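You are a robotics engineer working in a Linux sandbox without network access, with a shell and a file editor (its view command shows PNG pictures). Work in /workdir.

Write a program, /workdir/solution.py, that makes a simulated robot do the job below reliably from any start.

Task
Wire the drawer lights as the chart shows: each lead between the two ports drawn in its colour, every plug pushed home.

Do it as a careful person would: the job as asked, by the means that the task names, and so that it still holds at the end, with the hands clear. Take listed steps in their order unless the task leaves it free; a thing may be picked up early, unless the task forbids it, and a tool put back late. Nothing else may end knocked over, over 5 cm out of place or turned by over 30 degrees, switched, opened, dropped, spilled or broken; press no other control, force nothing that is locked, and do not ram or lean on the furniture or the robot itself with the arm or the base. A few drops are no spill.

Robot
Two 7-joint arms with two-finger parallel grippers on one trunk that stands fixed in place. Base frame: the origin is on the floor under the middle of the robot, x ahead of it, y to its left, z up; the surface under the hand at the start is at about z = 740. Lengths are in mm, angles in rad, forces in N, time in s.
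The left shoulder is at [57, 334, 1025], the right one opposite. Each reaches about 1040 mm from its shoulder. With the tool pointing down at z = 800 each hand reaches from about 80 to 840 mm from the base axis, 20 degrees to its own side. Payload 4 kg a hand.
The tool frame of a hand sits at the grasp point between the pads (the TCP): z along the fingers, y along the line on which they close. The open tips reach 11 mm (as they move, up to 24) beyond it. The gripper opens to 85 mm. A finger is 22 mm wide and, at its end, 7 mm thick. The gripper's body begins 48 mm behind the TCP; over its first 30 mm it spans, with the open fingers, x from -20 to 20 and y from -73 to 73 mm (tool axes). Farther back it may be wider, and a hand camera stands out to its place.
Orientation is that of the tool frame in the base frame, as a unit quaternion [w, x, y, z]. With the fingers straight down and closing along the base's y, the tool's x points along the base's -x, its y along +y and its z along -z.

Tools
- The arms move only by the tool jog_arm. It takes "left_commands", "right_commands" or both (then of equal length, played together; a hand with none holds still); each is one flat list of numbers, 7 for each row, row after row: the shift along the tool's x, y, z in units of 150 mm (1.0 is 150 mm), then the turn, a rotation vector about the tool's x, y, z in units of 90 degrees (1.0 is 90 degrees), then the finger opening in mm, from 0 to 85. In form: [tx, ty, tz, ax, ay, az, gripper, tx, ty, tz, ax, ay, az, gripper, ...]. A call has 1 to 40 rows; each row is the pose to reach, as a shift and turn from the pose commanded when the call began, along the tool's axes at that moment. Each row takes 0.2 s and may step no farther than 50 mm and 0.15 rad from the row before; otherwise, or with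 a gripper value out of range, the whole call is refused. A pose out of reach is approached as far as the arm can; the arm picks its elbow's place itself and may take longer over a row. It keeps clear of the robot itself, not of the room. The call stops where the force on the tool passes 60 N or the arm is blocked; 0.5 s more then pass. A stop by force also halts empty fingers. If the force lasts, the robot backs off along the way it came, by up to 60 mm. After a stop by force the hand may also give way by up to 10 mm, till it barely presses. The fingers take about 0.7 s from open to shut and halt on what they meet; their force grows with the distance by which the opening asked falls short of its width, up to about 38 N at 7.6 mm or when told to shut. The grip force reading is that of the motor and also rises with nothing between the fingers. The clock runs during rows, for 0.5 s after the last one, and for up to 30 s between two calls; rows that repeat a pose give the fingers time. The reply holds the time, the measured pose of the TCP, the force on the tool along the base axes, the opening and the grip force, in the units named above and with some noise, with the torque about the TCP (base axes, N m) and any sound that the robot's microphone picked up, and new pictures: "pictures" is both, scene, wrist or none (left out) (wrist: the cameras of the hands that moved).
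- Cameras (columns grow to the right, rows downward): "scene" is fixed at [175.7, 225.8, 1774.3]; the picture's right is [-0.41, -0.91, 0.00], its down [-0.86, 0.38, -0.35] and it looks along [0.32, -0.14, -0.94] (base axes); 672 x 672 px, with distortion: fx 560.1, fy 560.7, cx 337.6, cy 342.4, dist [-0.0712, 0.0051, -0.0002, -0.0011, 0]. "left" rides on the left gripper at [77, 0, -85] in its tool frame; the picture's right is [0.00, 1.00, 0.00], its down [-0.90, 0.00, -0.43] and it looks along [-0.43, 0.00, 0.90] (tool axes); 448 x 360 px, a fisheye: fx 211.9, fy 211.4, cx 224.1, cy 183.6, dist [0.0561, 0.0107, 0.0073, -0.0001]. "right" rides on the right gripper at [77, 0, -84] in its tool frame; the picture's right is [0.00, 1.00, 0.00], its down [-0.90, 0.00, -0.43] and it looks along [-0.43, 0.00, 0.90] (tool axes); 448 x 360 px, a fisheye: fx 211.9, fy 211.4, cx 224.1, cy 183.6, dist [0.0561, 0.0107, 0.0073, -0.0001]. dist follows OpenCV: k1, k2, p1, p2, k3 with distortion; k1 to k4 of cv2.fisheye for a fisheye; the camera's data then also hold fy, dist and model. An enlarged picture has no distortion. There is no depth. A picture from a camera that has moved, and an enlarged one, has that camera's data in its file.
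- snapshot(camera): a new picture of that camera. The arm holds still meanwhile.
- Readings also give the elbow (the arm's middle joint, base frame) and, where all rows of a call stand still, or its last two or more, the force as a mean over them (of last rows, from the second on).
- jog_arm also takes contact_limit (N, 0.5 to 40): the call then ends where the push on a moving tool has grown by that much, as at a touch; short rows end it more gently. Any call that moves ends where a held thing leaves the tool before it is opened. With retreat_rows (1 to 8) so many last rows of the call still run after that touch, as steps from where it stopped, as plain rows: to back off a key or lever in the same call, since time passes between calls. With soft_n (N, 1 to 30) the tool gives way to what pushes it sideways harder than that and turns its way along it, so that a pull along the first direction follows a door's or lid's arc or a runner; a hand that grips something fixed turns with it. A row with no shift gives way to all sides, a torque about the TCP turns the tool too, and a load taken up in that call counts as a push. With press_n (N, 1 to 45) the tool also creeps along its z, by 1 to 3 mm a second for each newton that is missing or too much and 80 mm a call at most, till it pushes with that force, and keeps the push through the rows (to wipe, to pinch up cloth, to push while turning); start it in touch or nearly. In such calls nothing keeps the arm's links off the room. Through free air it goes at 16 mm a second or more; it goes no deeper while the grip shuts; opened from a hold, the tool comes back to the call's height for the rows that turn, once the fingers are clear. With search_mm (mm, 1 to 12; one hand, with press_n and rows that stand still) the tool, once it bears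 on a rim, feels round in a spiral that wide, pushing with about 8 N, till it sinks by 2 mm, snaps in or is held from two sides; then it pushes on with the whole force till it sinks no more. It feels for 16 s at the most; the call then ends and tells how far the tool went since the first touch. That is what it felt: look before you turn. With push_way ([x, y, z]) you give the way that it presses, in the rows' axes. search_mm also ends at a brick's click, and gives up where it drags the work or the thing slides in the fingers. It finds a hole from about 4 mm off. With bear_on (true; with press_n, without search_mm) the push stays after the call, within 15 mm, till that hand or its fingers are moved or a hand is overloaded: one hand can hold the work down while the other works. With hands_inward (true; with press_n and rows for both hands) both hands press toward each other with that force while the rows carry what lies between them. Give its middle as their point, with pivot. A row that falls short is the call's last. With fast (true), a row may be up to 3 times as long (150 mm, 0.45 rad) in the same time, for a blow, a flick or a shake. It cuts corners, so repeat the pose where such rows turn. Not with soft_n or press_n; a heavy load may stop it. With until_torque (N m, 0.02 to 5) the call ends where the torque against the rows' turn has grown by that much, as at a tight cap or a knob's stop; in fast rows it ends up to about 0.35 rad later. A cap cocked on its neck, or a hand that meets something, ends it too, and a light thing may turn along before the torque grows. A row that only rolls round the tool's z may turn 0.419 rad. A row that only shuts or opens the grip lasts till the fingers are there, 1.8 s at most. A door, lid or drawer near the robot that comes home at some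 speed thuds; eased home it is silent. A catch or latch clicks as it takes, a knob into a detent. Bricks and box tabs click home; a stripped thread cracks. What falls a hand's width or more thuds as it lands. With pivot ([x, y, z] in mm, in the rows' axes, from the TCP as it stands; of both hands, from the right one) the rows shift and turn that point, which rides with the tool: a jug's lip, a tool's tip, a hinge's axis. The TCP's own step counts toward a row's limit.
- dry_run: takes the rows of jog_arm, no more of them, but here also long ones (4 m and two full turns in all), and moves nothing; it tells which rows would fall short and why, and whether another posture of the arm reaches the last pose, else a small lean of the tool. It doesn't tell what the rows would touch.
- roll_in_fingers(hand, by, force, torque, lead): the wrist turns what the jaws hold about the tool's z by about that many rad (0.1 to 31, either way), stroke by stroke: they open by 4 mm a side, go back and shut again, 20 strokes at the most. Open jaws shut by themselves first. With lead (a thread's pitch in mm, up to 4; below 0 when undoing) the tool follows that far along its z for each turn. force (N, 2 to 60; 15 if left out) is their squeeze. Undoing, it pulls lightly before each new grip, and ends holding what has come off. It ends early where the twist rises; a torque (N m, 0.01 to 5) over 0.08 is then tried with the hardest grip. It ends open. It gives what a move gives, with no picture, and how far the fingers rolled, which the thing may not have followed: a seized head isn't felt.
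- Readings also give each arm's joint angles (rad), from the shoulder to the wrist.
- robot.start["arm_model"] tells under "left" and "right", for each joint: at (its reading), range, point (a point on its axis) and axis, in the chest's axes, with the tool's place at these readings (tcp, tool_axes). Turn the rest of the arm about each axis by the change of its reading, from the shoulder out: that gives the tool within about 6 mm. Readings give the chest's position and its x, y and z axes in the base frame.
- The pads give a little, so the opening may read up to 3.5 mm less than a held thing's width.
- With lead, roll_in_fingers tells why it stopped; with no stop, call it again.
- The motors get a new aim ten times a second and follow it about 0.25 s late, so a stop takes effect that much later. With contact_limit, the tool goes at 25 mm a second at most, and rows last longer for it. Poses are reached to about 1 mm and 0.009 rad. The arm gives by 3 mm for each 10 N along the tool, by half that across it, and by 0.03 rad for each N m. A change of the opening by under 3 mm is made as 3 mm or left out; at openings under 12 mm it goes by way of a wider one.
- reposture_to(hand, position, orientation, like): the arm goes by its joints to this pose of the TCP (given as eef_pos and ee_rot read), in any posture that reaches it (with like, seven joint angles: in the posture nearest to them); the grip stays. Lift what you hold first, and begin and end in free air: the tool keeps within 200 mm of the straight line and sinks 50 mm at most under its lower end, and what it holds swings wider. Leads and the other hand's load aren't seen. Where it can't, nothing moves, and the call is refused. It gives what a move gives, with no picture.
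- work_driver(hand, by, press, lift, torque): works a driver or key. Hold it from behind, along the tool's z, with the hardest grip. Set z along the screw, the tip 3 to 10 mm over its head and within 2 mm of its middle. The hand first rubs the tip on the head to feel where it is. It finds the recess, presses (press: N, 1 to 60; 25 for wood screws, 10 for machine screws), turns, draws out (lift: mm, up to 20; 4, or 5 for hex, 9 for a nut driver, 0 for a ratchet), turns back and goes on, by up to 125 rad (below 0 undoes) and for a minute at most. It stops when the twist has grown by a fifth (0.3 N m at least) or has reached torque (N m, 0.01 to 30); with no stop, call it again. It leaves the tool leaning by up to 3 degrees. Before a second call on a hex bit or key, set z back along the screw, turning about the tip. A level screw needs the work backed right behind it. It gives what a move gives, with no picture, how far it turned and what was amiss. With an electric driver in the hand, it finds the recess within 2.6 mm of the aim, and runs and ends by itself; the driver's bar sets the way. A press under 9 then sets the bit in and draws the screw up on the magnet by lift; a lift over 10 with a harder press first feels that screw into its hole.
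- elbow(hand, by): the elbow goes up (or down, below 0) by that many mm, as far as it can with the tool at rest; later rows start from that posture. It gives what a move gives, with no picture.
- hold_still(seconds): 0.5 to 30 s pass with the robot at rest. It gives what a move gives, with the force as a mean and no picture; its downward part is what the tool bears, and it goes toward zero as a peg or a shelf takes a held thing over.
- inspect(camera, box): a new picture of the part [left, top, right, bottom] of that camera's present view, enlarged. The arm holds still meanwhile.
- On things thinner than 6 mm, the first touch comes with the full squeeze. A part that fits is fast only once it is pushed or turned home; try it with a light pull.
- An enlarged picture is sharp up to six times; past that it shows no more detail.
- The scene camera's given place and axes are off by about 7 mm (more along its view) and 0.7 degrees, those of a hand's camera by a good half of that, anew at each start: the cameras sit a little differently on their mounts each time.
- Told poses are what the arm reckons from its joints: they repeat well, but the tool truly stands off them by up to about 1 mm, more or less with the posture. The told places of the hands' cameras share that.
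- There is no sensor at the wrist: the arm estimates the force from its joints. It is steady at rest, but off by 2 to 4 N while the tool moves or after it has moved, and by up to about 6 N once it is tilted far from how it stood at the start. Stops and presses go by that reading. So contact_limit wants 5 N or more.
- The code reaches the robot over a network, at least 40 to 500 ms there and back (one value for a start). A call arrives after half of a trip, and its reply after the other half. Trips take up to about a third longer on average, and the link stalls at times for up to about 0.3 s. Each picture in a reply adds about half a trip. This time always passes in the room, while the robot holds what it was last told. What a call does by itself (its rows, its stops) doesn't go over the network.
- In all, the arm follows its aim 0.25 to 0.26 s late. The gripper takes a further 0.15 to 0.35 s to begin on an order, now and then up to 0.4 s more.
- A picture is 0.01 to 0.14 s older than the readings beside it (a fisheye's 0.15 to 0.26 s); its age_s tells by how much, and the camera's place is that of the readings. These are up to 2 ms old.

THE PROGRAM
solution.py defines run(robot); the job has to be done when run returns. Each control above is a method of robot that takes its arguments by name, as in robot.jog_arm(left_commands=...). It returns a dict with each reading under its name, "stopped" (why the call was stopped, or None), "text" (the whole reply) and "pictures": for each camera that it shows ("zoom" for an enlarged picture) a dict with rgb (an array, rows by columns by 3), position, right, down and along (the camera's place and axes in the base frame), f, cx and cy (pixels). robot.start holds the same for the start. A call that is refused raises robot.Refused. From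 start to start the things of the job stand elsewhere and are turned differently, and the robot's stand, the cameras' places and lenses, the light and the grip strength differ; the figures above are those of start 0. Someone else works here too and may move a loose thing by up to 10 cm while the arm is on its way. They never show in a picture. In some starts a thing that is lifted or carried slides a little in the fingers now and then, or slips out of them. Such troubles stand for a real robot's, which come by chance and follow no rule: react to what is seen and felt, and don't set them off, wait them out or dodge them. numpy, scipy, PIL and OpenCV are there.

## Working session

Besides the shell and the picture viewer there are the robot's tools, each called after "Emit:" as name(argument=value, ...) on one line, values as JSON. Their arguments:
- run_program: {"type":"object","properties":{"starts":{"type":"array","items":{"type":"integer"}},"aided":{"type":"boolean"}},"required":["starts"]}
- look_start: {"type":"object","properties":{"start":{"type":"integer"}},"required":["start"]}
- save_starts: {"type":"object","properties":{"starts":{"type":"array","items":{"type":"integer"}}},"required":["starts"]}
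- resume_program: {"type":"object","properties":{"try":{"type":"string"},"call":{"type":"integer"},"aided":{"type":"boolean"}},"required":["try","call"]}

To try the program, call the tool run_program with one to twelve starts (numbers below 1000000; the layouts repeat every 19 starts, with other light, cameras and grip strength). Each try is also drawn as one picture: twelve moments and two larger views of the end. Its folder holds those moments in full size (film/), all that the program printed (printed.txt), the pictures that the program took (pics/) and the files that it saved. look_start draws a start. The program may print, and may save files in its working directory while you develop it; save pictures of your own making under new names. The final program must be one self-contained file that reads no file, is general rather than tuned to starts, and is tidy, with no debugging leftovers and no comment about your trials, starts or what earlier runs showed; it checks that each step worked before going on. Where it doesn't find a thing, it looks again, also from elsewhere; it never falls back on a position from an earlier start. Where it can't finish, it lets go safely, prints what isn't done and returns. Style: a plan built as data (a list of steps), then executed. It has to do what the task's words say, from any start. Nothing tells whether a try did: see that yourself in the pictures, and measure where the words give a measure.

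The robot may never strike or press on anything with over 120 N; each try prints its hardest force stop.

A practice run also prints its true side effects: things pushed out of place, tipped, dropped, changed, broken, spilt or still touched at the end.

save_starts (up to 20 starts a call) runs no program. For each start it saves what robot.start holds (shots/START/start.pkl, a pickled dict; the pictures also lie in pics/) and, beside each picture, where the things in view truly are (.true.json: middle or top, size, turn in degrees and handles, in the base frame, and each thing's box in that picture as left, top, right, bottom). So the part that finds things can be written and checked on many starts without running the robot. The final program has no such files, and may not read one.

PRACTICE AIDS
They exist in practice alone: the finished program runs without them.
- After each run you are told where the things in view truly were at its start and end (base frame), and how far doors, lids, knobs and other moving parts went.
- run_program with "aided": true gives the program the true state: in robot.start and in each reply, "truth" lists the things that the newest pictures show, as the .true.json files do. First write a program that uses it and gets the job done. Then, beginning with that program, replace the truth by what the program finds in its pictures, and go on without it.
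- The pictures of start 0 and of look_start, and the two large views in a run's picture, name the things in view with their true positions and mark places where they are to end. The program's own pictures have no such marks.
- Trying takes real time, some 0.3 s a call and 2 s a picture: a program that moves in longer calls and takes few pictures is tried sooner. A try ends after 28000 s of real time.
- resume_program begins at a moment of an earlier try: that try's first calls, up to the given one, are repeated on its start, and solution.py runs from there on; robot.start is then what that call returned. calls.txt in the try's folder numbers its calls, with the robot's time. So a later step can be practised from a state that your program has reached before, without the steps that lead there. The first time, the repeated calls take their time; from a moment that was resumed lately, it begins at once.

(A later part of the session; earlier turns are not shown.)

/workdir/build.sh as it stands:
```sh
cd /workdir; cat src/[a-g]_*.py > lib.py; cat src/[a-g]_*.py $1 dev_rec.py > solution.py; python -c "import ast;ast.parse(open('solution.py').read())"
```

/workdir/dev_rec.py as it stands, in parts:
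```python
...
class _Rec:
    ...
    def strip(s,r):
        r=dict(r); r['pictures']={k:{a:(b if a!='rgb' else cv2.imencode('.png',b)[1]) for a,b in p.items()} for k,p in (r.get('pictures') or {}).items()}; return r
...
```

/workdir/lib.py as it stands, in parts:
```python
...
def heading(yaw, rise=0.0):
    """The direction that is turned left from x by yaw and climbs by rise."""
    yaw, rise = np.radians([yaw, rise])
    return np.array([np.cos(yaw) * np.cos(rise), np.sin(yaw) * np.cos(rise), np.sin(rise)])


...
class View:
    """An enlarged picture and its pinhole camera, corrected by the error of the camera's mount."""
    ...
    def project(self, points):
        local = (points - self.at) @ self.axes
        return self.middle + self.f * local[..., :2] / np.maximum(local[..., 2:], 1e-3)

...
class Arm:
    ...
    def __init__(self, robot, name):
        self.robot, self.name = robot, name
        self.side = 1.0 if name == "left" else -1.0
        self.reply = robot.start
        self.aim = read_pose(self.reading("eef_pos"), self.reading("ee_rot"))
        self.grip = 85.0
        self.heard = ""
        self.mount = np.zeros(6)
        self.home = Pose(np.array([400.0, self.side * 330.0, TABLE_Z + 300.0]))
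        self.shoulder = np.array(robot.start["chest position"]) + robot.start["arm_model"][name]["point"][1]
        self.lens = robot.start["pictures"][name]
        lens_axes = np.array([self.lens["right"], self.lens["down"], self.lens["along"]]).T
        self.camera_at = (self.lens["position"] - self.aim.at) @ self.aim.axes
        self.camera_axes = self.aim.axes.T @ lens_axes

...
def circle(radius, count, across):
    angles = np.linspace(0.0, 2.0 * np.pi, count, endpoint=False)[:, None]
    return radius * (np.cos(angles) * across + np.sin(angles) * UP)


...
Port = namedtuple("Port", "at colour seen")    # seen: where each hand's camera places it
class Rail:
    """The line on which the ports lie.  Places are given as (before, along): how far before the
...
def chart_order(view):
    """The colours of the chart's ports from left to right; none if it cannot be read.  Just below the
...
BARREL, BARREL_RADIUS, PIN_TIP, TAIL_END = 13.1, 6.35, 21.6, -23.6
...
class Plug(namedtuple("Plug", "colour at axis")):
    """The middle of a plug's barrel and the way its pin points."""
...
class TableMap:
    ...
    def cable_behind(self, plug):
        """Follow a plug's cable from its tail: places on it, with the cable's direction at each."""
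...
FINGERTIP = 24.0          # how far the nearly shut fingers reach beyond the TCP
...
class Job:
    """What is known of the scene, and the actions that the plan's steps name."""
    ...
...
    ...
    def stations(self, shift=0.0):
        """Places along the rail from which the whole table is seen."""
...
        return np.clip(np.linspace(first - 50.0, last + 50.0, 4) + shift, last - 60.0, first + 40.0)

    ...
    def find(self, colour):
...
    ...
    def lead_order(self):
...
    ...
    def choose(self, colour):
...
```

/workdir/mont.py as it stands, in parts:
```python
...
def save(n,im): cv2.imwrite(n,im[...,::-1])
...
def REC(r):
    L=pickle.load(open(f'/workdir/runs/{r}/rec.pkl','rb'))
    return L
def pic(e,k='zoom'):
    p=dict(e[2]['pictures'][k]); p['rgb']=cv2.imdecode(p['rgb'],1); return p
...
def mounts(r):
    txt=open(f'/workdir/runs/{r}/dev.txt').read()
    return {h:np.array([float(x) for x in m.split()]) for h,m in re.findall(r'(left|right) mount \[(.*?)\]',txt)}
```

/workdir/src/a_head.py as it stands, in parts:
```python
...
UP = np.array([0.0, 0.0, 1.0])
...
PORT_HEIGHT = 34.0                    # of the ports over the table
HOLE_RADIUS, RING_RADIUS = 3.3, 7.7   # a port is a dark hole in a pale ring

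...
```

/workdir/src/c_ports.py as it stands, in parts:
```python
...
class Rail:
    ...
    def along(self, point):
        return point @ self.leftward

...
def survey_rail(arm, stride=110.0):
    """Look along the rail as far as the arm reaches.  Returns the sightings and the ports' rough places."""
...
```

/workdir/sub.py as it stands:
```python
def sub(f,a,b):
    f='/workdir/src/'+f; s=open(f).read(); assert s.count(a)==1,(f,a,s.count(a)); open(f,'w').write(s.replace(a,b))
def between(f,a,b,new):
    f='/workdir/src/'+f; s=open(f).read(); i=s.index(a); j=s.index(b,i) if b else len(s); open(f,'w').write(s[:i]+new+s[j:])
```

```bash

    def read_chart(self):
        """Join the ports that the two cameras saw and give each the colour that the chart shows."""
        seen = []
        for name, hole in sorted(((name, hole) for name, holes in self.holes.items() for hole in holes),
                                 key=lambda sighting: -sighting[1][1]):
            if not seen or any(np.linalg.norm(hole - other) > 10.0 for other in seen[-1].values()):
                seen.append({})
            seen[-1][name] = hole
        holes = [np.mean(list(places.values()), axis=0) for places in seen]
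        self.rail = rail = Rail(holes)
        middle = (rail.along(holes[0]) + rail.along(holes[-1])) / 2.0
        for shift, distance in ((0, 450), (-90, 430), (90, 430), (0, 520), (-170, 480), (170, 480)):
            arm = self.arm_for(middle + shift - 120.0)
            chart = rail.place(-200.0, middle + shift, 130.0)
            arm.travel(arm.facing(chart, distance, Pose(None, rail.yaw, 35.0), dip=-8.0), grip=85.0)
            order = chart_order(arm.zoom_ahead(-120, -154, 120, 86))
            print('chart', len(holes), order)  # dev
            if len(order) == len(holes):
                rail.ports = [Port(*port) for port in zip(holes, order, seen)]
                return
        raise Trouble(f"no chart with {len(holes)} ports was found")

    def look_over(self, along, before=125.0):
        """Map the table from above and bring what is known of the leads up to date."""
        arm, rail = self.arm_for(along), self.rail
        pose = Pose(rail.place(before, along, 245.0), rail.yaw)
        while arm.overreach(pose):
            pose = pose.shifted(10.0 * unit((arm.home.at + [60.0, 0.0, 0.0] - pose.at) * [1.0, 1.0, 0.0]))
        arm.travel(pose, grip=NARROW)
        view = arm.zoom_ahead(-110, -184, 110, 36)
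        flat = TableMap(view, rail, rail.place(175.0, along, BARREL_RADIUS), rail.yaw, 175, 200)
        self.loose = [plug for plug in self.loose if not flat.shows(plug.at)]
        for colour, known in self.cables.items():
            self.loose += [plug for plug, _ in find_plugs(flat, colour, 1.1) if flat.shows(plug.at)]
            covered = flat.points[::2, ::2][flat.shares[colour][::2, ::2] > 0.5]
            self.cables[colour] = np.vstack([known[~view.sees_past_fingers(known)], covered])
        return flat

    def stations(self, shift=0.0):
        """Places along the rail from which the whole table is seen."""
        first, last = (self.rail.along(self.rail.ports[n].at) for n in (0, -1))
        return np.clip(np.linspace(first - 50.0, last + 50.0, 4) + shift, last - 60.0, first + 40.0)

    def map_leads(self):
        for along in self.stations():
            self.look_over(along)
        print('loose', [(p.colour, *p.at[:2].round().tolist(), round(p.yaw)) for p in self.loose])  # dev

    def failed_at(self, plug, radius=20.0):
        return sum(other.colour == plug.colour and np.linalg.norm(other.at - plug.at) < radius
                   for other in self.failures)

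    def find(self, colour):
        """The loose plugs of a colour, each with its score, and a map that shows them.  They are looked
        for where they should be, then everywhere, from other places and less strictly."""
        rail = self.rail
        known = [rail.along(plug.at) for plug in self.loose if plug.colour == colour]
        tied = [rail.along(anchor) for anchor in rail.anchors_of(colour)]
        expected = np.mean(known or tied or [0.0])
        expected = np.clip(expected, tied[0] - 220.0, tied[0] + 220.0) if tied else expected
        for shift, before, least in ((0.0, 125.0, 1.05), (90.0, 70.0, 0.85), (-90.0, 170.0, 0.55)):
            places = sorted(self.stations(shift), key=lambda along: abs(along - expected))
            for along in [expected + shift / 3.0] + [a for a in places if not tied or abs(a - tied[0]) < 480.0]:
                flat = self.look_over(along, before)
                found = [(plug, score) for plug, score in find_plugs(flat, colour, max(least, 0.7))
                         if flat.shows(plug.at, 14.0) and rail.before(plug.at) > 20.0]
                print(' find', colour, round(along), [(*p.at[:2].round().tolist(), round(p.yaw), round(s, 2), *np.round(flat.clutter(p)).tolist()) for p, s in found])  # dev
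                if any(score - 0.12 * self.failed_at(plug) > least for plug, score in found):
                    return found[:3], flat
        self.failures = []
        raise Trouble(f"no loose {colour} plug was found")

    # -- deciding

    def burial(self, point, colours):
        """How badly a plug at this point lies under these leads, once they are wired."""
        rail, count = self.rail, 0
        for colour in colours:
            left, right = (rail.along(rail.ports[n].at) for n in rail.numbers_of(colour))
            count += right - 30.0 < rail.along(point) < left + 30.0 and rail.before(point) < LOOP
        return count * (3.0 if rail.before(point) < 85.0 else 1.0)

    def trailing_place(self, plug, other, port):
        """Where the other plug of a lead comes to lie when this one is taken to a port."""
        rail, at = self.rail, other.at
        for end in (port - LANE * rail.inward, port + (TAIL_END - BARREL) * rail.inward):
            at = end + (at - end) * min(1.0, LEASH / np.linalg.norm(at - end))
        folded = np.clip(1.5 - abs(rail.along(at - port)) / 100.0, 0.0, 1.0)
        return at + 0.6 * folded * rail.before(plug.at) * rail.inward

    def lead_order(self):
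        """The leads that are still to wire, so that the fewest plugs are taken from under wired leads."""
        rail = self.rail
        colours = list(dict.fromkeys(port.colour for port in rail.ports))
        done = frozenset(colour for colour in colours if len(rail.anchors_of(colour)) == 2)

        @functools.lru_cache(maxsize=None)
        def hardship(colour, earlier):
            pairs = itertools.permutations([plug for plug in self.loose if plug.colour == colour], 2)
            return min((self.burial(plug.at, earlier)
                        + self.burial(self.trailing_place(plug, other, rail.ports[n].at), earlier)
                        for plug, other in pairs for n in rail.numbers_of(colour)), default=0.0)

        return min(itertools.permutations(colour for colour in colours if colour not in done),
                   key=lambda order: sum(hardship(c, done.union(order[:k])) for k, c in enumerate(order)))

    def clear_spot(self, arm, colour, along):
        """A pose at which this arm can lay a plug down on bare table, about there along the rail."""
        rail = self.rail
        others = np.vstack([points for name, points in self.cables.items() if name != colour])
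        anchors = rail.anchors_of(colour)

        def cost(pose):
            spot = pose.at - (FINGERTIP - BARREL_RADIUS) * UP
            crowd = np.exp(-np.sum((others - spot) ** 2, axis=1) / 900.0).sum()
            strain = sum(2.0 * max(np.linalg.norm(spot - anchor) - LEASH, 0.0)
                         + 0.3 * max(130.0 - abs(rail.along(spot - anchor)), 0.0) for anchor in anchors)
            return (crowd + strain + 0.06 * abs(rail.along(spot) - along) + 0.05 * abs(rail.before(spot) - LANE)
                    + 10.0 * self.failed_at(Plug(colour, spot, UP), 40.0) + 10.0 * arm.overreach(pose))

        spots = [rail.place(before, along + shift, FINGERTIP) for before in range(110, 201, 15)
                 for shift in range(-195, 196, 15)]
        swings = [np.clip(sum(0.3 * rail.along(spot - anchor) for anchor in anchors), -60.0, 60.0) for spot in spots]
        return min((Pose(spot, rail.yaw + swing) for spot, swing in zip(spots, swings)), key=cost)

    def grasps(self, plug, turns=(0.0, 360.0, -360.0)):
        """The grasps that reach a plug on the table, each with its cost and pose."""
        for arm, pitch, turn in itertools.product(self.arms, (0.0, 6.0, 12.0, -6.0, -12.0), turns):
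            grasp = Grasp(arm, plug.yaw + turn, pitch, 0.0)
            low = grasp_pose(plug, grasp, self.rail.table)
            if abs(grasp.yaw) < 215.0 and not arm.overreach(low) and arm.overreach(low.shifted(100.0 * UP)) < 15.0:
                yield 0.8 * abs(pitch) + 0.1 * max(abs(grasp.yaw) - 70.0, 0.0), grasp, low

    def lean_at_port(self, arm, tip, pitch, port):
        """The most upright pose in which the arm puts that point of its tool into the port, or None."""
        poses = (Pose(None, self.rail.yaw, pitch, -arm.side * roll).putting(tip, port + PIN * self.rail.inward)
                 for roll in (0.0, 8.0, 16.0, 24.0))
        return next((pose for pose in poses if not arm.overreach(pose)), None)

    def wirings(self, plug, other):
        """The moves that take a plug straight to a free port of its colour."""
        rail = self.rail
        numbers = [n for n in rail.numbers_of(plug.colour) if n not in rail.wired]
        wired = {port.colour for port in rail.ports if len(rail.anchors_of(port.colour)) == 2}
        for number, (cost, grasp, low) in itertools.product(numbers, self.grasps(plug)):
            port = rail.ports[number].at
            end = self.lean_at_port(grasp.arm, plug.into(low).tip, grasp.pitch, port)
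            if end is None:
                continue
            cost += 0.3 * abs(end.roll) - 0.005 * grasp.arm.side * end.at[1]
            if other and len(numbers) == 2:
                on_left = (plug.at - other.at) @ heading(plug.yaw + 90.0) > 0.0
                rest = self.trailing_place(plug, other, port)
                cost += (8.0 * (on_left != (number == numbers[0])) + 6.0 * (on_left != (rail.along(port - other.at) > 0.0))
                         + 12.0 * self.burial(rest, wired) + 0.3 * max(70.0 - rail.before(rest), 0.0))
            stations = [low, low.shifted(55.0 * UP), end.shifted(25.0 * UP), end]
            yield Move(cost, plug, grasp._replace(roll=end.roll), None, number, stations)

    def shifts(self, plug, flat, along):
        """The moves that draw a plug by its cable to a clear place, about there along the rail."""
        rail = self.rail

        def hindrance(hold):
            ahead, aside = flat.near(hold)
            under = (np.abs(ahead + GRIP_BACK) < 13.0) & (aside < 18.0)
            others = sum(share[under & ((aside > 5.0) | (colour != plug.colour))].sum()
                         for colour, share in flat.shares.items())
            return (0.3 * others + 0.2 * np.linalg.norm(hold.at - plug.at) + 40.0 * self.failed_at(hold, 10.0)
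                    + 200.0 * rail.cramps(hold.at - GRIP_BACK * hold.axis, hold.yaw))

        hold = min(flat.cable_behind(plug)[1:], key=hindrance)
        spots = {arm: self.clear_spot(arm, plug.colour, along) for arm in self.arms}
        for cost, grasp, low in self.grasps(hold, (0.0, 180.0, -180.0)):
            spot = spots[grasp.arm]
            spot = spot._replace(at=spot.at - 35.0 * heading(spot.yaw), yaw=grasp.yaw + wrap(spot.yaw - hold.yaw))
            stations = [low, low.shifted(55.0 * UP), spot.shifted(55.0 * UP), spot]
            yield Move(cost + 0.1 * abs(spot.yaw) + 0.05 * abs(rail.along(spot.at) - along), plug, grasp, hold, None,
                       stations)

    def choose(self, colour):
        """The best next move for a lead that the arms can make."""
        found, flat = self.find(colour)
        rail, moves = self.rail, []
        for plug, score in found:
            over, beside = flat.clutter(plug)
            failed = self.failed_at(plug)
            doubt = 20.0 * failed + 300.0 * max(min(1.15, found[0][1] - 0.1) - score, 0.0)
            other = next((other for other, _ in found if other is not plug), None)
            wirings = list(self.wirings(plug, other))
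            if failed < 2 and not rail.cramps(plug.at - GRIP_BACK * plug.axis, plug.yaw):
                moves += [m._replace(cost=m.cost + doubt + min(over, 40.0) + 0.1 * min(beside, 100.0)) for m in wirings]
            shifts = self.shifts(plug, flat, rail.along(plug.at) if wirings else 0.0)
            moves += [move._replace(cost=move.cost + doubt + 150.0) for move in shifts]
        for move in sorted(moves, key=lambda move: move.cost):
            arm = self.use(move.grasp.arm)
            if arm.can_reach(*arm.route(move.stations[0]), *move.stations[1:]):
                return move
        self.failures += [plug for plug, _ in found]
        raise Trouble(f"the {colour} plug is out of reach")

    # -- acting

    def plug_in(self, colour, count):
        """Go on with a lead until so many of its plugs are home."""
        rail, self.in_hand = self.rail, colour
        while len(rail.anchors_of(colour)) < count:
            move = self.choose(colour)
            print(' take', colour, move.plug.at.round(), move.grasp.arm.name, np.round(move.grasp[1:]), 'port', move.number, 'cost', round(move.cost), 'clock', move.grasp.arm.reply['clock'])  # dev
            self.failures += [move.plug] + [move.hold] * bool(move.hold)
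            if move.hold:
                pinch_cable(move.grasp, move.hold, rail)
                self.lay_down(move.grasp.arm, move.stations[-1])
                raise Trouble("the plug was drawn to a clear place first")
            held = pick(move.grasp, move.plug, rail)
            self.loose = [plug for plug in self.loose if np.linalg.norm(plug.at - move.plug.at) > 10.0]
            arm, port = move.grasp.arm, rail.ports[move.number]
            insert(move.grasp, held, port.seen.get(arm.name, port.at), rail)
            self.failures = []
            rail.wired.add(move.number)
            gap = gap_at_port(arm, colour, port.seen.get(arm.name, port.at), rail)
            if "snap" not in arm.heard or gap is None or gap > HOME_GAP:
                self.check_port(move.number)

    def look_at_port(self, number, aside):
        """How far the plug stands out of this port, seen from above it; None if it is not seen."""
        rail, port = self.rail, self.rail.ports[number]
        arm = self.arm_for(rail.along(port.at))
        place = port.seen.get(arm.name, port.at)
        above = place - BARREL * rail.inward + aside * rail.leftward + 175.0 * UP
        poses = [Pose(None, rail.yaw, pitch).putting(arm.camera_at, above) for pitch in (5.0, 15.0, 25.0)]
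        arm.travel(min(poses, key=arm.overreach), grip=NARROW)
        return gap_at_port(arm, port.colour, place, rail)

    def check_port(self, number):
        """See that a wired port holds its plug all the way home.  In doubt feel for it and push again."""
        rail, port = self.rail, self.rail.ports[number]
        if number not in rail.wired:
            raise Trouble("it has no plug yet")
        for pushes in range(3):
            gap = self.look_at_port(number, 0.0)
            gap = self.look_at_port(number, 45.0 * np.sign(rail.along(port.at))) if gap is None else gap
            if (pushes > 0 if gap is None else gap < HOME_GAP):
                return
            arm = self.arm_for(rail.along(port.at))
            place = port.seen.get(arm.name, port.at)
            lean = self.lean_at_port(arm, FINGERTIPS - [PIN_TIP, 0.0, 0.0], 0.0, place)
            if not push_again(arm, port.colour, place, gap or 0.0, lean.roll if lean else -24.0 * arm.side, rail):
                rail.wired.discard(number)
                raise Trouble(f"the {port.colour} plug has come out")
        raise Trouble(f"the {port.colour} plug does not go home")

    def lay_down(self, arm, spot):
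        lay_down(arm, spot, self.rail)
        self.loose = [plug for plug in self.loose if plug.colour != self.in_hand]
        self.loose.append(Plug(self.in_hand, arm.aim.at_height(self.rail.table).at, heading(arm.aim.yaw)))

    def clear_hands(self):
        for arm in self.arms:
            arm.park()

    def recover(self):
        """Lay down whatever is held and lift the hands off the work."""
        for arm in self.arms:
            if arm.grip == 0.0 and arm.reading("opening") > CABLE_RADIUS:
                spot = self.clear_spot(arm, self.in_hand, self.rail.along(arm.pose.at))
                self.lay_down(arm, spot._replace(yaw=arm.aim.yaw + np.clip(spot.yaw - arm.aim.yaw, -120.0, 120.0)))
            elif arm.aim.at[2] < TABLE_Z + 100.0:
                arm.set_grip(max(arm.grip, NARROW))
                arm.jog(arm.rows_through([arm.aim.at_height(TABLE_Z + 110.0)], 12.0))
                arm.aim = arm.pose


# ---------------------------------------------------------------- the plan

def survey_plan(job, attempt):
    stride = 110.0 - 25.0 * attempt
    return [Step("finding the ports with the left hand", job.calibrate, (job.left, stride), 3),
            Step("finding the ports with the right hand", job.calibrate, (job.right, stride), 3),
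            Step("reading the chart", job.read_chart, (), 1),
            Step("finding the leads", job.map_leads, (), 2)]


def wiring_plan(job):
    wiring = [Step(f"plug {count} of the {colour} lead", job.plug_in, (colour, count), 10)
              for colour in job.lead_order() for count in (1, 2)]
    checks = [Step(f"port {number + 1} from the left ({port.colour})", job.check_port, (number,), 2)
              for number, port in enumerate(job.rail.ports)]
    return wiring + checks + [Step("clearing the hands", job.clear_hands, (), 3)]


def execute(job, plan, skip_failed=False):
    """Run the steps in order, each until it works or its tries are used up.  Returns those not done."""
    undone = []
    for step in plan:
        print('STEP', step.what)  # dev
        for _ in range(step.tries * (skip_failed or not undone)):
            try:
                step.action(*step.arguments)
                break
            except (Trouble, job.Refused) as trouble:
                print(f"{step.what}: {trouble}")
                job.recover()
        else:
            undone.append(step.what)
    return undone


def run(robot):
    job = Job(robot)
    execute(job, [Step("readying the arms", job.ready_arms, (), 2)])
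    for attempt in range(3):
        undone = execute(job, survey_plan(job, attempt))
        if not undone:
            break
    for _ in range(0 if undone else 3):
        undone = execute(job, wiring_plan(job), skip_failed=True)
        if not undone:
            break
    execute(job, [Step("clearing the hands", job.clear_hands, (), 2)])
    print("Not done: " + "; ".join(undone) if undone else "All leads are wired.")
EOF
python - <<'EOF'
s=open('/workdir/dev_rec.py').read()
s=s.replace("if k not in('left','right','arms')","if k not in('left','right','arms','Refused')")
s=s.replace("if isinstance(v,Rail): return ('Rail',v.__dict__)","if isinstance(v,Rail): return ('Rail',plain(v.__dict__))")
s=s.replace("r.__dict__.update(v[1]); return r","r.__dict__.update(back(v[1])); return r")
s=s.replace("job.arms=[]\n","job.arms=[]; job.Refused=robot.Refused\n")
s=s.replace("if isinstance(v,dict): return {k:plain(x) for k,x in v.items()}","if isinstance(v,dict): return {k:plain(x) for k,x in v.items()}\n        if isinstance(v,np.ndarray) and v.ndim==2 and len(v)>20: return v.astype(np.float16)")
s=s.replace("if isinstance(v,dict): return {k:back(x) for k,x in v.items()}","if isinstance(v,dict): return {k:back(x) for k,x in v.items()}\n        if isinstance(v,np.ndarray) and v.dtype==np.float16: return v.astype(float)")
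open('/workdir/dev_rec.py','w').write(s)
EOF
sh build.sh && python -m pyflakes lib.py 2>&1 | head; grep -n "def survey_rail" -A2 src/c_ports.py
```

```text
python3.13: No module named pyflakes
131:def survey_rail(arm, stride=110.0):
132-    """Look along the rail as far as the arm reaches.  Returns the sightings and the ports' rough places."""
133-    rail = glimpse_rail(arm)
```

```bash
cd /workdir && cat > lint.py <<'EOF'
import ast,sys,builtins
src=open(sys.argv[1] if len(sys.argv)>1 else 'lib.py').read(); t=ast.parse(src)
defd=set(dir(builtins))
for n in ast.walk(t):
    if isinstance(n,(ast.FunctionDef,ast.ClassDef)): defd.add(n.name)
    if isinstance(n,ast.arg): defd.add(n.arg)
    if isinstance(n,ast.Name) and isinstance(n.ctx,ast.Store): defd.add(n.id)
    if isinstance(n,ast.alias): defd.add(n.asname or n.name)
    if isinstance(n,ast.ExceptHandler) and n.name: defd.add(n.name)
used={n.id for n in ast.walk(t) if isinstance(n,ast.Name) and isinstance(n.ctx,ast.Load)}|{n.attr for n in ast.walk(t) if isinstance(n,ast.Attribute) and isinstance(n.ctx,ast.Load)}
print('undefined',sorted(n.id for n in ast.walk(t) if isinstance(n,ast.Name) and n.id not in defd))
print('unused',sorted(defd-used-set(dir(builtins))))
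print('long',[i+1 for i,l in enumerate(src.splitlines()) if len(l)>120 and not l.endswith('# dev')])
EOF
python lint.py; cat > t9.py <<'EOF'
from lib import *
from mont import *
import time,types
L=REC('015_start6'); M=mounts('015_start6')
print(chart_order(View(pic(L[90]),M['right'])) if L[90][0]=='inspect' else L[90][0])
st=L[0][2]; st=dict(st); st['pictures']={k:dict(p,rgb=cv2.imdecode(p['rgb'],1)) for k,p in st['pictures'].items()}
robot=types.SimpleNamespace(start=st,Refused=Exception)
job=Job(robot)
ys=np.array([525,450,405,325,280,202,135,65,23,-19,-61,-103,-175,-242])-150
holes=[np.array([555.,y,774.]) for y in ys]
job.rail=rail=Rail(holes)
rail.ports=[Port(h,c,{}) for h,c in zip(holes,'orange orange red red yellow blue green yellow blue green purple black purple black'.split())]
for a in job.arms:
    a.mount=M[a.name]; a.travel=lambda *a,**k:None; a.can_reach=lambda *a:True; a.park=lambda:None
def feed(i):
    for a in job.arms: a.zoom_ahead=lambda *x: View(pic(L[i]),M[L[i][1]['camera']])
ins=[i for i in range(91,105) if L[i][0]=='inspect']
for i,al in zip(ins,job.stations()):
    feed(i); job.look_over(al)
print([(p.colour,p.at[:2].round(),round(p.yaw)) for p in job.loose],{k:len(v) for k,v in job.cables.items()})
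t=time.time(); print(job.lead_order(),time.time()-t)
rail.wired={13,11,12}
feed([i for i in range(243,247) if L[i][0]=='inspect'][0])
job.loose=[Plug('purple',np.array([450,-320,746.]),heading(0))]
t=time.time(); m=job.choose('purple'); print(m.cost,m.plug,m.grasp[1:],m.hold,m.number,m.stations[-1],time.time()-t)
found,flat=job.find('purple'); v=flat.view; im=cv2.resize(v.rgb,None,fx=2,fy=2)
for p in flat.cable_behind(found[0][0]): cv2.circle(im,tuple((2*v.project(p.at)+.5).astype(int)),2,(255,255,0),-1)
cv2.circle(im,tuple((2*v.project(m.hold.at)).astype(int)),7,(255,0,0),1)
cv2.circle(im,tuple((2*v.project(m.stations[-1].at-[0,0,18])).astype(int)),12,(255,0,0),2)
save('v/a.png',im)
EOF
python t9.py
```

```text
undefined []
unused ['HOLE_RADIUS', '_', '__init__']
long [586, 720, 1212]
('orange', 'orange', 'red', 'red', 'yellow', 'blue', 'green', 'yellow', 'blue', 'green', 'purple', 'black', 'purple', 'black')
[('red', array([407., 322.]), -10), ('red', array([400., 278.]), -10), ('orange', array([495., 114.]), 10), ('blue', array([480., 233.]), -10), ('blue', array([487., 279.]), -10), ('orange', array([508.,  70.]), 20), ('yellow', array([423., -85.]), -20), ('yellow', array([ 402., -139.]), -20), ('purple', array([347.,  12.]), 40), ('purple', array([381., -40.]), 30), ('green', array([ 502., -328.]), 0), ('green', array([ 504., -374.]), 0)] {'red': 557, 'orange': 436, 'yellow': 571, 'green': 563, 'blue': 685, 'purple': 538, 'black': 1100}
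('orange', 'yellow', 'green', 'purple', 'blue', 'red', 'black') 0.12339591979980469
 find purple -320 [(532.0, -322.0, -10, 1.2, 0.0, 179.0)]
159.5945080179398 Plug(colour='purple', at=array([ 532.  , -322.  ,  746.35]), axis=array([ 0.98480775, -0.17364818,  0.        ])) (-10.000000000000004, 0.0, 0.0) Plug(colour='purple', at=array([ 493.00161298, -315.12353216,  746.35      ]), axis=array([ 0.98480775, -0.17364818,  0.        ])) None Pose(at=array([ 388.0320365 , -434.69016036,  764.        ]), yaw=np.float64(-39.60000000000002), pitch=0.0, roll=0.0) 0.3398561477661133
 find purple -321 [(532.0, -322.0, -10, 1.2, 0.0, 179.0)]
```

View /workdir/v/a.png

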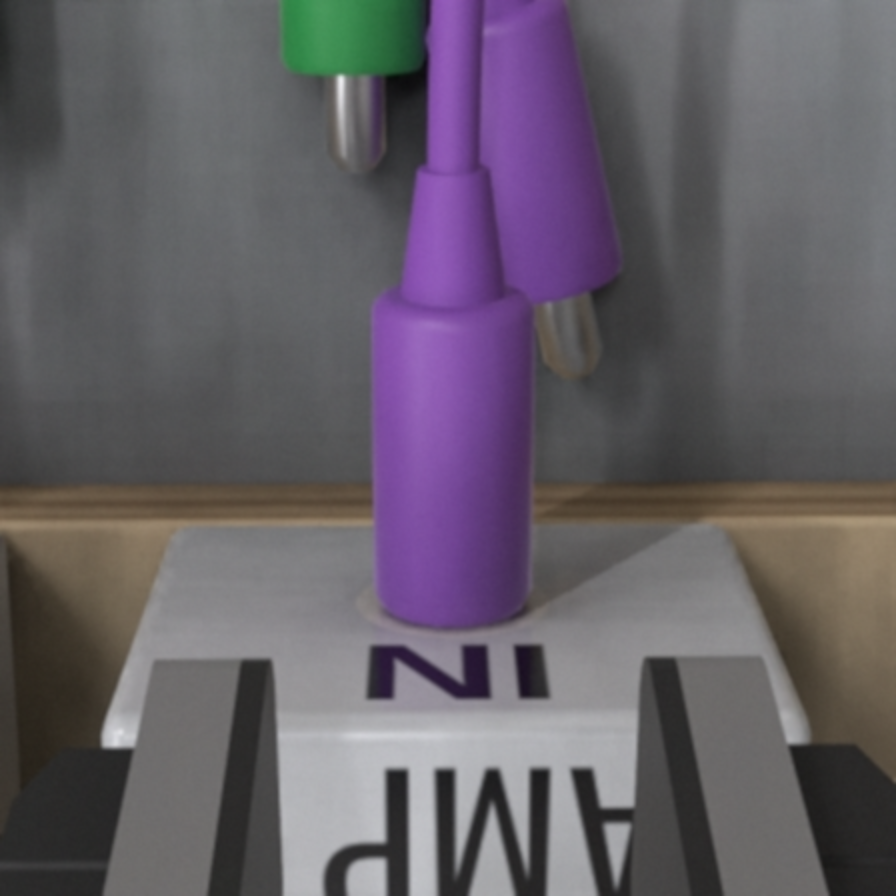

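```bash
cd /workdir && python - <<'EOF'
from sub import *
sub('g_job.py','above = place - BARREL * rail.inward + aside * rail.leftward + 175.0 * UP','above = place - 70.0 * rail.inward + aside * rail.leftward + 160.0 * UP')
sub('a_head.py','HOLE_RADIUS, RING_RADIUS = 3.3, 7.7   # a port is a dark hole in a pale ring','RING_RADIUS = 7.7                     # a port is a dark hole in a pale ring')
sub('c_ports.py','def survey_rail(arm, stride=110.0):','def survey_rail(arm, stride):')
EOF
sh build.sh; sed -i 's/range(243,247)/range(244,248)/' t9.py; python t9.py | tail -3; python -c "
import cv2;im=cv2.imread('v/a.png');cv2.imwrite('v/a.png',im[200:,150:800])"
```

```text
 find purple -320 [(525.0, -319.0, 10, 1.27, 0.0, 280.0)]
159.52582535141252 Plug(colour='purple', at=array([ 525.  , -319.  ,  746.35]), axis=array([0.98480775, 0.17364818, 0.        ])) (13.999999999999991, 0.0, 0.0) Plug(colour='purple', at=array([ 454.79984087, -332.93658542,  746.35      ]), axis=array([0.97029573, 0.2419219 , 0.        ])) None Pose(at=array([ 387.68493574, -432.11650703,  764.        ]), yaw=np.float64(-38.700000000000024), pitch=0.0, roll=0.0) 0.4948558807373047
 find purple -319 [(525.0, -319.0, 10, 1.27, 0.0, 280.0)]
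```

View /workdir/v/a.png

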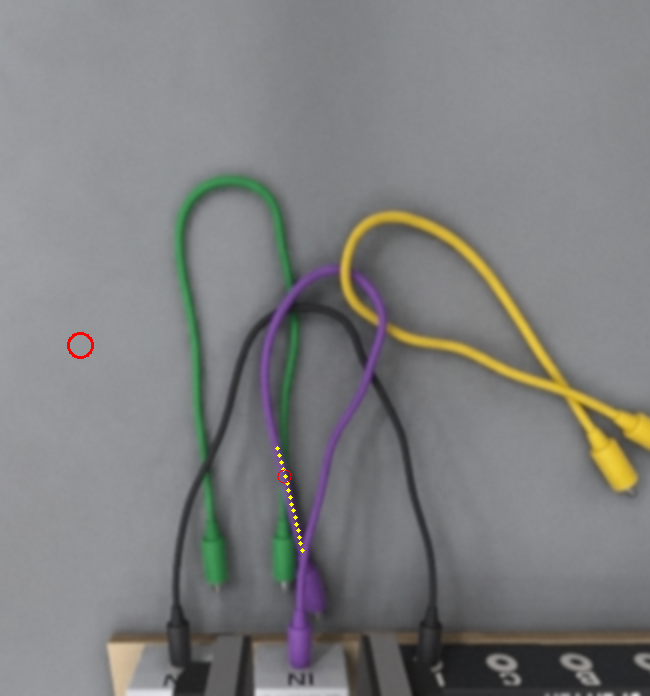

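```bash
cd /workdir && python - <<'EOF'
from sub import *
sub('g_job.py','''        spots = [rail.place(before, along + shift, FINGERTIP) for before in range(110, 201, 15)
                 for shift in range(-195, 196, 15)]
''','''        left, right = (rail.along(rail.ports[n].at) for n in (0, -1))
        spots = [rail.place(before, place, FINGERTIP) for before in range(110, 201, 15)
                 for place in np.arange(max(along - 195.0, right - 30.0), min(along + 195.0, left + 30.0), 15.0)]
''')
EOF
sh build.sh; python t9.py | tail -2
```

```text
161.05183009754046 Plug(colour='purple', at=array([ 525.  , -319.  ,  746.35]), axis=array([0.98480775, 0.17364818, 0.        ])) (13.999999999999991, 0.0, 0.0) Plug(colour='purple', at=array([ 454.79984087, -332.93658542,  746.35      ]), axis=array([0.97029573, 0.2419219 , 0.        ])) None Pose(at=array([ 331.30934106, -192.76339805,  764.        ]), yaw=np.float64(47.39999999999997), pitch=0.0, roll=0.0) 0.4820683002471924
 find purple -319 [(525.0, -319.0, 10, 1.27, 0.0, 280.0)]
```

Emit:
run_program(starts=[0,1,3,4,6,7,8,9], aided=true)

```text
start 0: the program ran to its end; ended at 1952 s after 1140 calls; force stops 0; side effects: none; picture: runs/018_start0/film.png
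truly, at the start (base frame, mm): orange lead middle [429.0, 290.0, 743.0]; orange plug middle [539.0, 273.0, 746.0], turned -116.0 degrees; orange plug middle [518.0, 232.0, 746.0], turned -116.0 degrees; red lead middle [479.0, 410.0, 743.0]; red plug middle [566.0, 477.0, 746.0], turned -64.0 degrees; red plug middle [585.0, 435.0, 746.0], turned -65.0 degrees; yellow lead middle [413.0, 14.0, 743.0]; yellow plug middle [507.0, 68.0, 746.0], turned -72.0 degrees; yellow plug middle [521.0, 25.0, 746.0], turned -72.0 degrees; blue lead middle [365.0, 363.0, 744.0]; blue plug middle [474.0, 354.0, 747.0], turned -106.0 degrees; blue plug middle [459.0, 309.0, 746.0], turned -110.0 degrees; green lead middle [447.0, -219.0, 743.0]; green plug middle [548.0, -178.0, 746.0], turned -80.0 degrees; green plug middle [557.0, -223.0, 746.0], turned -80.0 degrees; purple lead middle [434.0, 154.0, 743.0]
truly, at the end (base frame, mm): orange lead middle [545.0, 459.0, 758.0]; orange plug middle [642.0, 525.0, 774.0], turned -89.0 degrees; orange plug middle [641.0, 450.0, 773.0], turned -89.0 degrees; red lead middle [535.0, 375.0, 754.0]; red plug middle [637.0, 405.0, 770.0], turned -92.0 degrees; red plug middle [642.0, 325.0, 774.0], turned -91.0 degrees; yellow lead middle [551.0, 174.0, 756.0]; yellow plug middle [642.0, 280.0, 774.0], turned -89.0 degrees; yellow plug middle [641.0, 65.0, 774.0], turned -91.0 degrees; blue lead middle [586.0, 98.0, 761.0]; blue plug middle [642.0, 202.0, 774.0], turned -89.0 degrees; blue plug middle [642.0, 23.0, 774.0], turned -90.0 degrees; green lead middle [555.0, 58.0, 758.0]; green plug middle [642.0, -19.0, 774.0], turned -91.0 degrees; green plug middle [642.0, 135.0, 775.0], turned -90.0 degrees; purple lead middle [539.0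, -119.0, 757.0]
Not done: port 3 from the left (red)

start 1: the program ran to its end; ended at 2963 s after 1587 calls; force stops 2, the hardest at 101 N; side effects: none; picture: runs/018_start1/film.png
truly, at the start (base frame, mm): orange lead middle [347.0, 247.0, 743.0]; orange plug middle [456.0, 241.0, 746.0], turned -105.0 degrees; orange plug middle [444.0, 197.0, 746.0], turned -105.0 degrees; red lead middle [251.0, 501.0, 743.0]; red plug middle [357.0, 477.0, 746.0], turned -117.0 degrees; red plug middle [338.0, 433.0, 747.0], turned -115.0 degrees; yellow lead middle [310.0, 61.0, 743.0]; yellow plug middle [419.0, 58.0, 746.0], turned -104.0 degrees; yellow plug middle [408.0, 13.0, 746.0], turned -104.0 degrees; blue lead middle [326.0, 430.0, 743.0]; blue plug middle [435.0, 417.0, 746.0], turned -109.0 degrees; blue plug middle [420.0, 374.0, 746.0], turned -109.0 degrees; green lead middle [390.0, -130.0, 744.0]; green plug middle [497.0, -151.0, 746.0], turned -114.0 degrees; green plug middle [479.0, -193.0, 746.0], turned -113.0 degrees; purple lead middle [382.0, 97.0, 743.0]
truly, at the end (base frame, mm): orange lead middle [444.0, 489.0, 758.0]; orange plug middle [542.0, 450.0, 774.0], turned -90.0 degrees; orange plug middle [542.0, 525.0, 774.0], turned -90.0 degrees; red lead middle [491.0, 303.0, 783.0]; red plug middle [541.0, 404.0, 774.0], turned -88.0 degrees; red plug middle [542.0, 325.0, 774.0], turned -90.0 degrees; yellow lead middle [475.0, 185.0, 789.0]; yellow plug middle [542.0, 280.0, 774.0], turned -89.0 degrees; yellow plug middle [540.0, 66.0, 774.0], turned -93.0 degrees; blue lead middle [478.0, 152.0, 792.0]; blue plug middle [542.0, 202.0, 774.0], turned -92.0 degrees; blue plug middle [541.0, 23.0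, 773.0], turned -90.0 degrees; green lead middle [446.0, 48.0, 762.0]; green plug middle [541.0, 135.0, 775.0], turned -89.0 degrees; green plug middle [541.0, -19.0, 774.0], turned -91.0 degrees; purple lead middle [457.0, -155.0, 760.0]
All leads are wired.

start 3: the program ran to its end; ended at 1369 s after 805 calls; force stops 0; side effects: none; picture: runs/018_start3/film.png
truly, at the start (base frame, mm): orange lead middle [418.0, 179.0, 744.0]; orange plug middle [524.0, 156.0, 746.0], turned -115.0 degrees; orange plug middle [513.0, 135.0, 747.0], turned -103.0 degrees; red lead middle [493.0, 316.0, 743.0]; red plug middle [573.0, 391.0, 746.0], turned -58.0 degrees; red plug middle [596.0, 352.0, 746.0], turned -61.0 degrees; yellow lead middle [437.0, -79.0, 744.0]; yellow plug middle [547.0, -82.0, 746.0], turned -104.0 degrees; yellow plug middle [534.0, -127.0, 746.0], turned -103.0 degrees; blue lead middle [495.0, 222.0, 744.0]; blue plug middle [603.0, 209.0, 746.0], turned -108.0 degrees; blue plug middle [588.0, 166.0, 746.0], turned -111.0 degrees; green lead middle [346.0, -211.0, 743.0]; green plug middle [451.0, -181.0, 746.0], turned -86.0 degrees; green plug middle [454.0, -227.0, 746.0], turned -86.0 degrees; purple lead middle [486.0, 133.0, 743.0]
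truly, at the end (base frame, mm): orange lead middle [537.0, 391.0, 757.0]; orange plug middle [642.0, 425.0, 774.0], turned -90.0 degrees; orange plug middle [642.0, 350.0, 774.0], turned -90.0 degrees; red lead middle [537.0, 265.0, 758.0]; red plug middle [642.0, 305.0, 774.0], turned -90.0 degrees; red plug middle [642.0, 225.0, 774.0], turned -90.0 degrees; yellow lead middle [554.0, 65.0, 755.0]; yellow plug middle [642.0, 180.0, 774.0], turned -91.0 degrees; yellow plug middle [642.0, -35.0, 774.0], turned -90.0 degrees; blue lead middle [550.0, 23.0, 758.0]; blue plug middle [641.0, 102.0, 774.0], turned -90.0 degrees; blue plug middle [642.0, -77.0, 774.0], turned -91.0 degrees; green lead middle [584.0, -27.0, 760.0]; green plug middle [642.0, 35.0, 774.0], turned -90.0 degrees; green plug middle [641.0, -119.0, 774.0], turned -92.0 degrees; purple lead middle [542.0, -201.0, 758.0]
All leads are wired.

start 4: the program ran to its end; ended at 1817 s after 1139 calls; force stops 0; side effects: none; picture: runs/018_start4/film.png
truly, at the start (base frame, mm): orange lead middle [364.0, 133.0, 743.0]; orange plug middle [474.0, 137.0, 746.0], turned -100.0 degrees; orange plug middle [466.0, 92.0, 746.0], turned -100.0 degrees; red lead middle [270.0, 300.0, 743.0]; red plug middle [378.0, 321.0, 746.0], turned -91.0 degrees; red plug middle [377.0, 275.0, 747.0], turned -91.0 degrees; yellow lead middle [297.0, -118.0, 743.0]; yellow plug middle [406.0, -113.0, 746.0], turned -99.0 degrees; yellow plug middle [399.0, -158.0, 746.0], turned -99.0 degrees; blue lead middle [404.0, 261.0, 743.0]; blue plug middle [510.0, 288.0, 746.0], turned -88.0 degrees; blue plug middle [511.0, 242.0, 746.0], turned -88.0 degrees; green lead middle [247.0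, -240.0, 743.0]; green plug middle [357.0, -233.0, 747.0], turned -98.0 degrees; green plug middle [349.0, -280.0, 746.0], turned -98.0 degrees; purple lead middle [361.0, -83.0, 743.0]
truly, at the end (base frame, mm): orange lead middle [459.0, 308.0, 773.0]; orange plug middle [542.0, 375.0, 774.0], turned 90.0 degrees; orange plug middle [541.0, 300.0, 775.0], turned 99.0 degrees; red lead middle [494.0, 157.0, 768.0]; red plug middle [541.0, 255.0, 774.0], turned -90.0 degrees; red plug middle [542.0, 174.0, 774.0], turned -89.0 degrees; yellow lead middle [451.0, 22.0, 755.0]; yellow plug middle [542.0, 129.0, 774.0], turned -89.0 degrees; yellow plug middle [542.0, -85.0, 774.0], turned -91.0 degrees; blue lead middle [492.0, 3.0, 771.0]; blue plug middle [541.0, 52.0, 774.0], turned -91.0 degrees; blue plug middle [542.0, -127.0, 774.0], turned 88.0 degrees; green lead middle [439.0, -95.0, 755.0]; green plug middle [536.0, -15.0, 771.0], turned -88.0 degrees; green plug middle [541.0, -170.0, 774.0], turned -86.0 degrees; purple lead middle [472.0, -222.0, 761.0]
Not done: port 7 from the left (green)

start 6: the program ran to its end; ended at 1190 s after 715 calls; force stops 0; side effects: none; picture: runs/018_start6/film.png
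truly, at the start (base frame, mm): orange lead middle [395.0, 66.0, 743.0]; orange plug middle [493.0, 114.0, 746.0], turned -76.0 degrees; orange plug middle [505.0, 70.0, 746.0], turned -76.0 degrees; red lead middle [296.0, 316.0, 744.0]; red plug middle [406.0, 323.0, 746.0], turned -99.0 degrees; red plug middle [399.0, 278.0, 747.0], turned -99.0 degrees; yellow lead middle [311.0, -74.0, 744.0]; yellow plug middle [422.0, -84.0, 746.0], turned -108.0 degrees; yellow plug middle [401.0, -139.0, 746.0], turned -113.0 degrees; blue lead middle [376.0, 273.0, 743.0]; blue plug middle [485.0, 279.0, 746.0], turned -99.0 degrees; blue plug middle [478.0, 233.0, 746.0], turned -99.0 degrees; green lead middle [394.0, -354.0, 743.0]; green plug middle [500.0, -327.0, 746.0], turned -88.0 degrees; green plug middle [502.0, -373.0, 746.0], turned -88.0 degrees; purple lead middle [274.0, -73.0, 746.0]
truly, at the end (base frame, mm): orange lead middle [437.0, 338.0, 758.0]; orange plug middle [542.0, 375.0, 774.0], turned -90.0 degrees; orange plug middle [542.0, 300.0, 774.0], turned -90.0 degrees; red lead middle [437.0, 213.0, 758.0]; red plug middle [541.0, 255.0, 774.0], turned -90.0 degrees; red plug middle [542.0, 175.0, 774.0], turned -90.0 degrees; yellow lead middle [503.0, -22.0, 772.0]; yellow plug middle [541.0, -85.0, 775.0], turned 89.0 degrees; yellow plug middle [541.0, 129.0, 774.0], turned 94.0 degrees; blue lead middle [448.0, -30.0, 755.0]; blue plug middle [542.0, 52.0, 774.0], turned -90.0 degrees; blue plug middle [542.0, -127.0, 774.0], turned -90.0 degrees; green lead middle [473.0, -74.0, 764.0]; green plug middle [541.0, -15.0, 774.0], turned -91.0 degrees; green plug middle [541.0, -169.0, 774.0], turned -91.0 degrees; purple lead middle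 [500.0, -197.0, 771.0]
All leads are wired.

start 7: the program ran to its end; ended at 2383 s after 1538 calls; force stops 2, the hardest at 80 N; side effects: none; picture: runs/018_start7/film.png
truly, at the start (base frame, mm): orange lead middle [400.0, 241.0, 743.0]; orange plug middle [506.0, 260.0, 746.0], turned -88.0 degrees; orange plug middle [508.0, 214.0, 746.0], turned -88.0 degrees; red lead middle [303.0, 451.0, 743.0]; red plug middle [346.0, 550.0, 746.0], turned -39.0 degrees; red plug middle [392.0, 521.0, 746.0], turned -41.0 degrees; yellow lead middle [305.0, -1.0, 743.0]; yellow plug middle [412.0, 24.0, 746.0], turned -89.0 degrees; yellow plug middle [413.0, -22.0, 746.0], turned -89.0 degrees; blue lead middle [318.0, 381.0, 744.0]; blue plug middle [421.0, 328.0, 746.0], turned -124.0 degrees; blue plug middle [390.0, 314.0, 746.0], turned -114.0 degrees; green lead middle [402.0, -258.0, 743.0]; green plug middle [494.0, -200.0, 746.0], turned -70.0 degrees; green plug middle [510.0, -243.0, 746.0], turned -70.0 degrees; purple lead middle [339.0, 161.0, 743.0]
truly, at the end (base frame, mm): orange lead middle [437.0, 494.0, 757.0]; orange plug middle [542.0, 525.0, 773.0], turned -91.0 degrees; orange plug middle [542.0, 450.0, 774.0], turned -90.0 degrees; red lead middle [487.0, 304.0, 774.0]; red plug middle [542.0, 404.0, 774.0], turned -88.0 degrees; red plug middle [542.0, 325.0, 774.0], turned 91.0 degrees; yellow lead middle [454.0, 156.0, 757.0]; yellow plug middle [541.0, 280.0, 773.0], turned -90.0 degrees; yellow plug middle [541.0, 65.0, 773.0], turned -90.0 degrees; blue lead middle [457.0, 140.0, 762.0]; blue plug middle [542.0, 202.0, 774.0], turned -91.0 degrees; blue plug middle [541.0, 24.0, 774.0], turned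 -92.0 degrees; green lead middle [444.0, 42.0, 760.0]; green plug middle [542.0, 134.0, 774.0], turned -88.0 degrees; green plug middle [542.0, -19.0, 774.0], turned -91.0 degrees; purple lead middle [479.0, -89.0, 759.0]
Not done: plug 2 of the purple lead; port 11 from the left (purple)

start 8: the program ran to its end; ended at 2474 s after 1394 calls; force stops 0; side effects: none; picture: runs/018_start8/film.png
truly, at the start (base frame, mm): orange lead middle [289.0, 174.0, 745.0]; orange plug middle [397.0, 160.0, 747.0], turned -109.0 degrees; orange plug middle [376.0, 102.0, 747.0], turned -119.0 degrees; red lead middle [291.0, 423.0, 743.0]; red plug middle [395.0, 389.0, 746.0], turned -120.0 degrees; red plug middle [372.0, 350.0, 746.0], turned -120.0 degrees; yellow lead middle [304.0, -84.0, 743.0]; yellow plug middle [406.0, -45.0, 746.0], turned -81.0 degrees; yellow plug middle [413.0, -90.0, 746.0], turned -81.0 degrees; blue lead middle [320.0, 180.0, 744.0]; blue plug middle [400.0, 253.0, 746.0], turned -63.0 degrees; blue plug middle [427.0, 213.0, 746.0], turned -60.0 degrees; green lead middle [404.0, -347.0, 743.0]; green plug middle [487.0, -276.0, 746.0], turned -62.0 degrees; green plug middle [509.0, -317.0, 746.0], turned -62.0 degrees; purple lead middle [404.0, 104.0, 743.0]
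truly, at the end (base frame, mm): orange lead middle [495.0, 279.0, 767.0]; orange plug middle [466.0, 244.0, 751.0], turned 122.0 degrees; orange plug middle [541.0, 424.0, 774.0], turned 93.0 degrees; red lead middle [446.0, 261.0, 748.0]; red plug middle [541.0, 305.0, 773.0], turned -90.0 degrees; red plug middle [541.0, 224.0, 773.0], turned -89.0 degrees; yellow lead middle [451.0, 70.0, 776.0]; yellow plug middle [541.0, 180.0, 775.0], turned -90.0 degrees; yellow plug middle [542.0, -35.0, 774.0], turned -92.0 degrees; blue lead middle [494.0, 72.0, 771.0]; blue plug middle [540.0, 103.0, 774.0], turned -94.0 degrees; blue plug middle [541.0, -76.0, 774.0], turned -94.0 degrees; green lead middle [456.0, -75.0, 760.0]; green plug middle [541.0, 34.0, 773.0], turned -88.0 degrees; green plug middle [542.0, -120.0, 774.0], turned -89.0 degrees; purple lead middle [447.0, -202.0, 761.0]
Not done: plug 2 of the orange lead; port 2 from the left (orange)

start 9: the program ran to its end; ended at 1202 s after 709 calls; force stops 0; side effects: none; picture: runs/018_start9/film.png
truly, at the start (base frame, mm): orange lead middle [318.0, 174.0, 744.0]; orange plug middle [420.0, 171.0, 747.0], turned -106.0 degrees; orange plug middle [425.0, 142.0, 746.0], turned -98.0 degrees; red lead middle [307.0, 399.0, 743.0]; red plug middle [417.0, 408.0, 746.0], turned -97.0 degrees; red plug middle [411.0, 362.0, 746.0], turned -97.0 degrees; yellow lead middle [394.0, -31.0, 743.0]; yellow plug middle [493.0, -77.0, 746.0], turned -126.0 degrees; yellow plug middle [466.0, -114.0, 746.0], turned -126.0 degrees; blue lead middle [347.0, 225.0, 744.0]; blue plug middle [448.0, 270.0, 746.0], turned -76.0 degrees; blue plug middle [455.0, 229.0, 746.0], turned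 -77.0 degrees; green lead middle [421.0, -248.0, 743.0]; green plug middle [529.0, -276.0, 746.0], turned -124.0 degrees; green plug middle [504.0, -314.0, 746.0], turned -124.0 degrees; purple lead middle [442.0, 89.0, 743.0]
truly, at the end (base frame, mm): orange lead middle [489.0, 374.0, 760.0]; orange plug middle [592.0, 350.0, 774.0], turned 90.0 degrees; orange plug middle [591.0, 425.0, 774.0], turned 89.0 degrees; red lead middle [487.0, 266.0, 758.0]; red plug middle [592.0, 305.0, 774.0], turned -90.0 degrees; red plug middle [592.0, 225.0, 774.0], turned -90.0 degrees; yellow lead middle [511.0, 67.0, 764.0]; yellow plug middle [592.0, -35.0, 774.0], turned -90.0 degrees; yellow plug middle [591.0, 180.0, 773.0], turned -90.0 degrees; blue lead middle [524.0, 17.0, 767.0]; blue plug middle [592.0, 101.0, 774.0], turned -88.0 degrees; blue plug middle [591.0, -76.0, 774.0], turned 85.0 degrees; green lead middle [492.0, -46.0, 757.0]; green plug middle [592.0, 35.0, 773.0], turned -89.0 degrees; green plug middle [592.0, -119.0, 774.0], turned -90.0 degrees; purple lead middle [505.0, -233.0, 764.0]
All leads are wired.
```

```bash
cd /workdir && cat > tr.py <<'EOF'
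import sys,re,glob,collections
tot=collections.Counter()
for d in sorted(glob.glob(f'runs/{sys.argv[1]}_start*'),key=lambda s:int(s.split('start')[1])):
    c=collections.Counter()
    for l in open(d+'/dev.txt'):
        m=re.match(r'\[\d+\] (plug \d|port \d+|finding|reading|clearing|readying).*?: (.*)',l)
        if m:
            t=re.sub(r'\[.*','',m.group(2)); t=re.sub(r'\b(orange|red|yellow|blue|green|purple|black|left|right)\b','X',t); t=re.sub(r'\d+','N',t)
            c[t.strip()[:60]]+=1
        if '  search' in l: c['(search)']+=1
        if ' take ' in l: c['(take)']+=1
    print(d.split('/')[1],'takes',c['(take)'],'troubles',sum(v for k,v in c.items() if k[0]!='('),open(d+'/printed.txt').read().strip()[-90:]); tot+=c
for k,v in tot.most_common(): print(v,k)
EOF
python tr.py 018
```

```text
018_start0 takes 19 troubles 12 Not done: port 3 from the left (red)
018_start1 takes 50 troubles 45 All leads are wired.
018_start3 takes 19 troubles 5 All leads are wired.
018_start4 takes 18 troubles 11 Not done: port 7 from the left (green)
018_start6 takes 17 troubles 3 All leads are wired.
018_start7 takes 43 troubles 36 Not done: plug 2 of the purple lead; port 11 from the left (purple)
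018_start8 takes 45 troubles 39 Not done: plug 2 of the orange lead; port 2 from the left (orange)
018_start9 takes 16 troubles 2 All leads are wired.
227 (take)
65 (search)
33 the X arm met something on its way to
23 the plug was drawn to a clear place first
23 the fingers missed the X cable
17 it has no plug yet
15 the X plug does not go home
11 the X plug could not be measured
10 no X plug lies where it was seen
8 the X plug does not lie as it seemed
6 the X plug has shifted in the fingers
2 the X arm fell short of
2 the fingers shut to N mm, not on the X plug alone
2 the X plug has come out
1 no loose X plug was found
```

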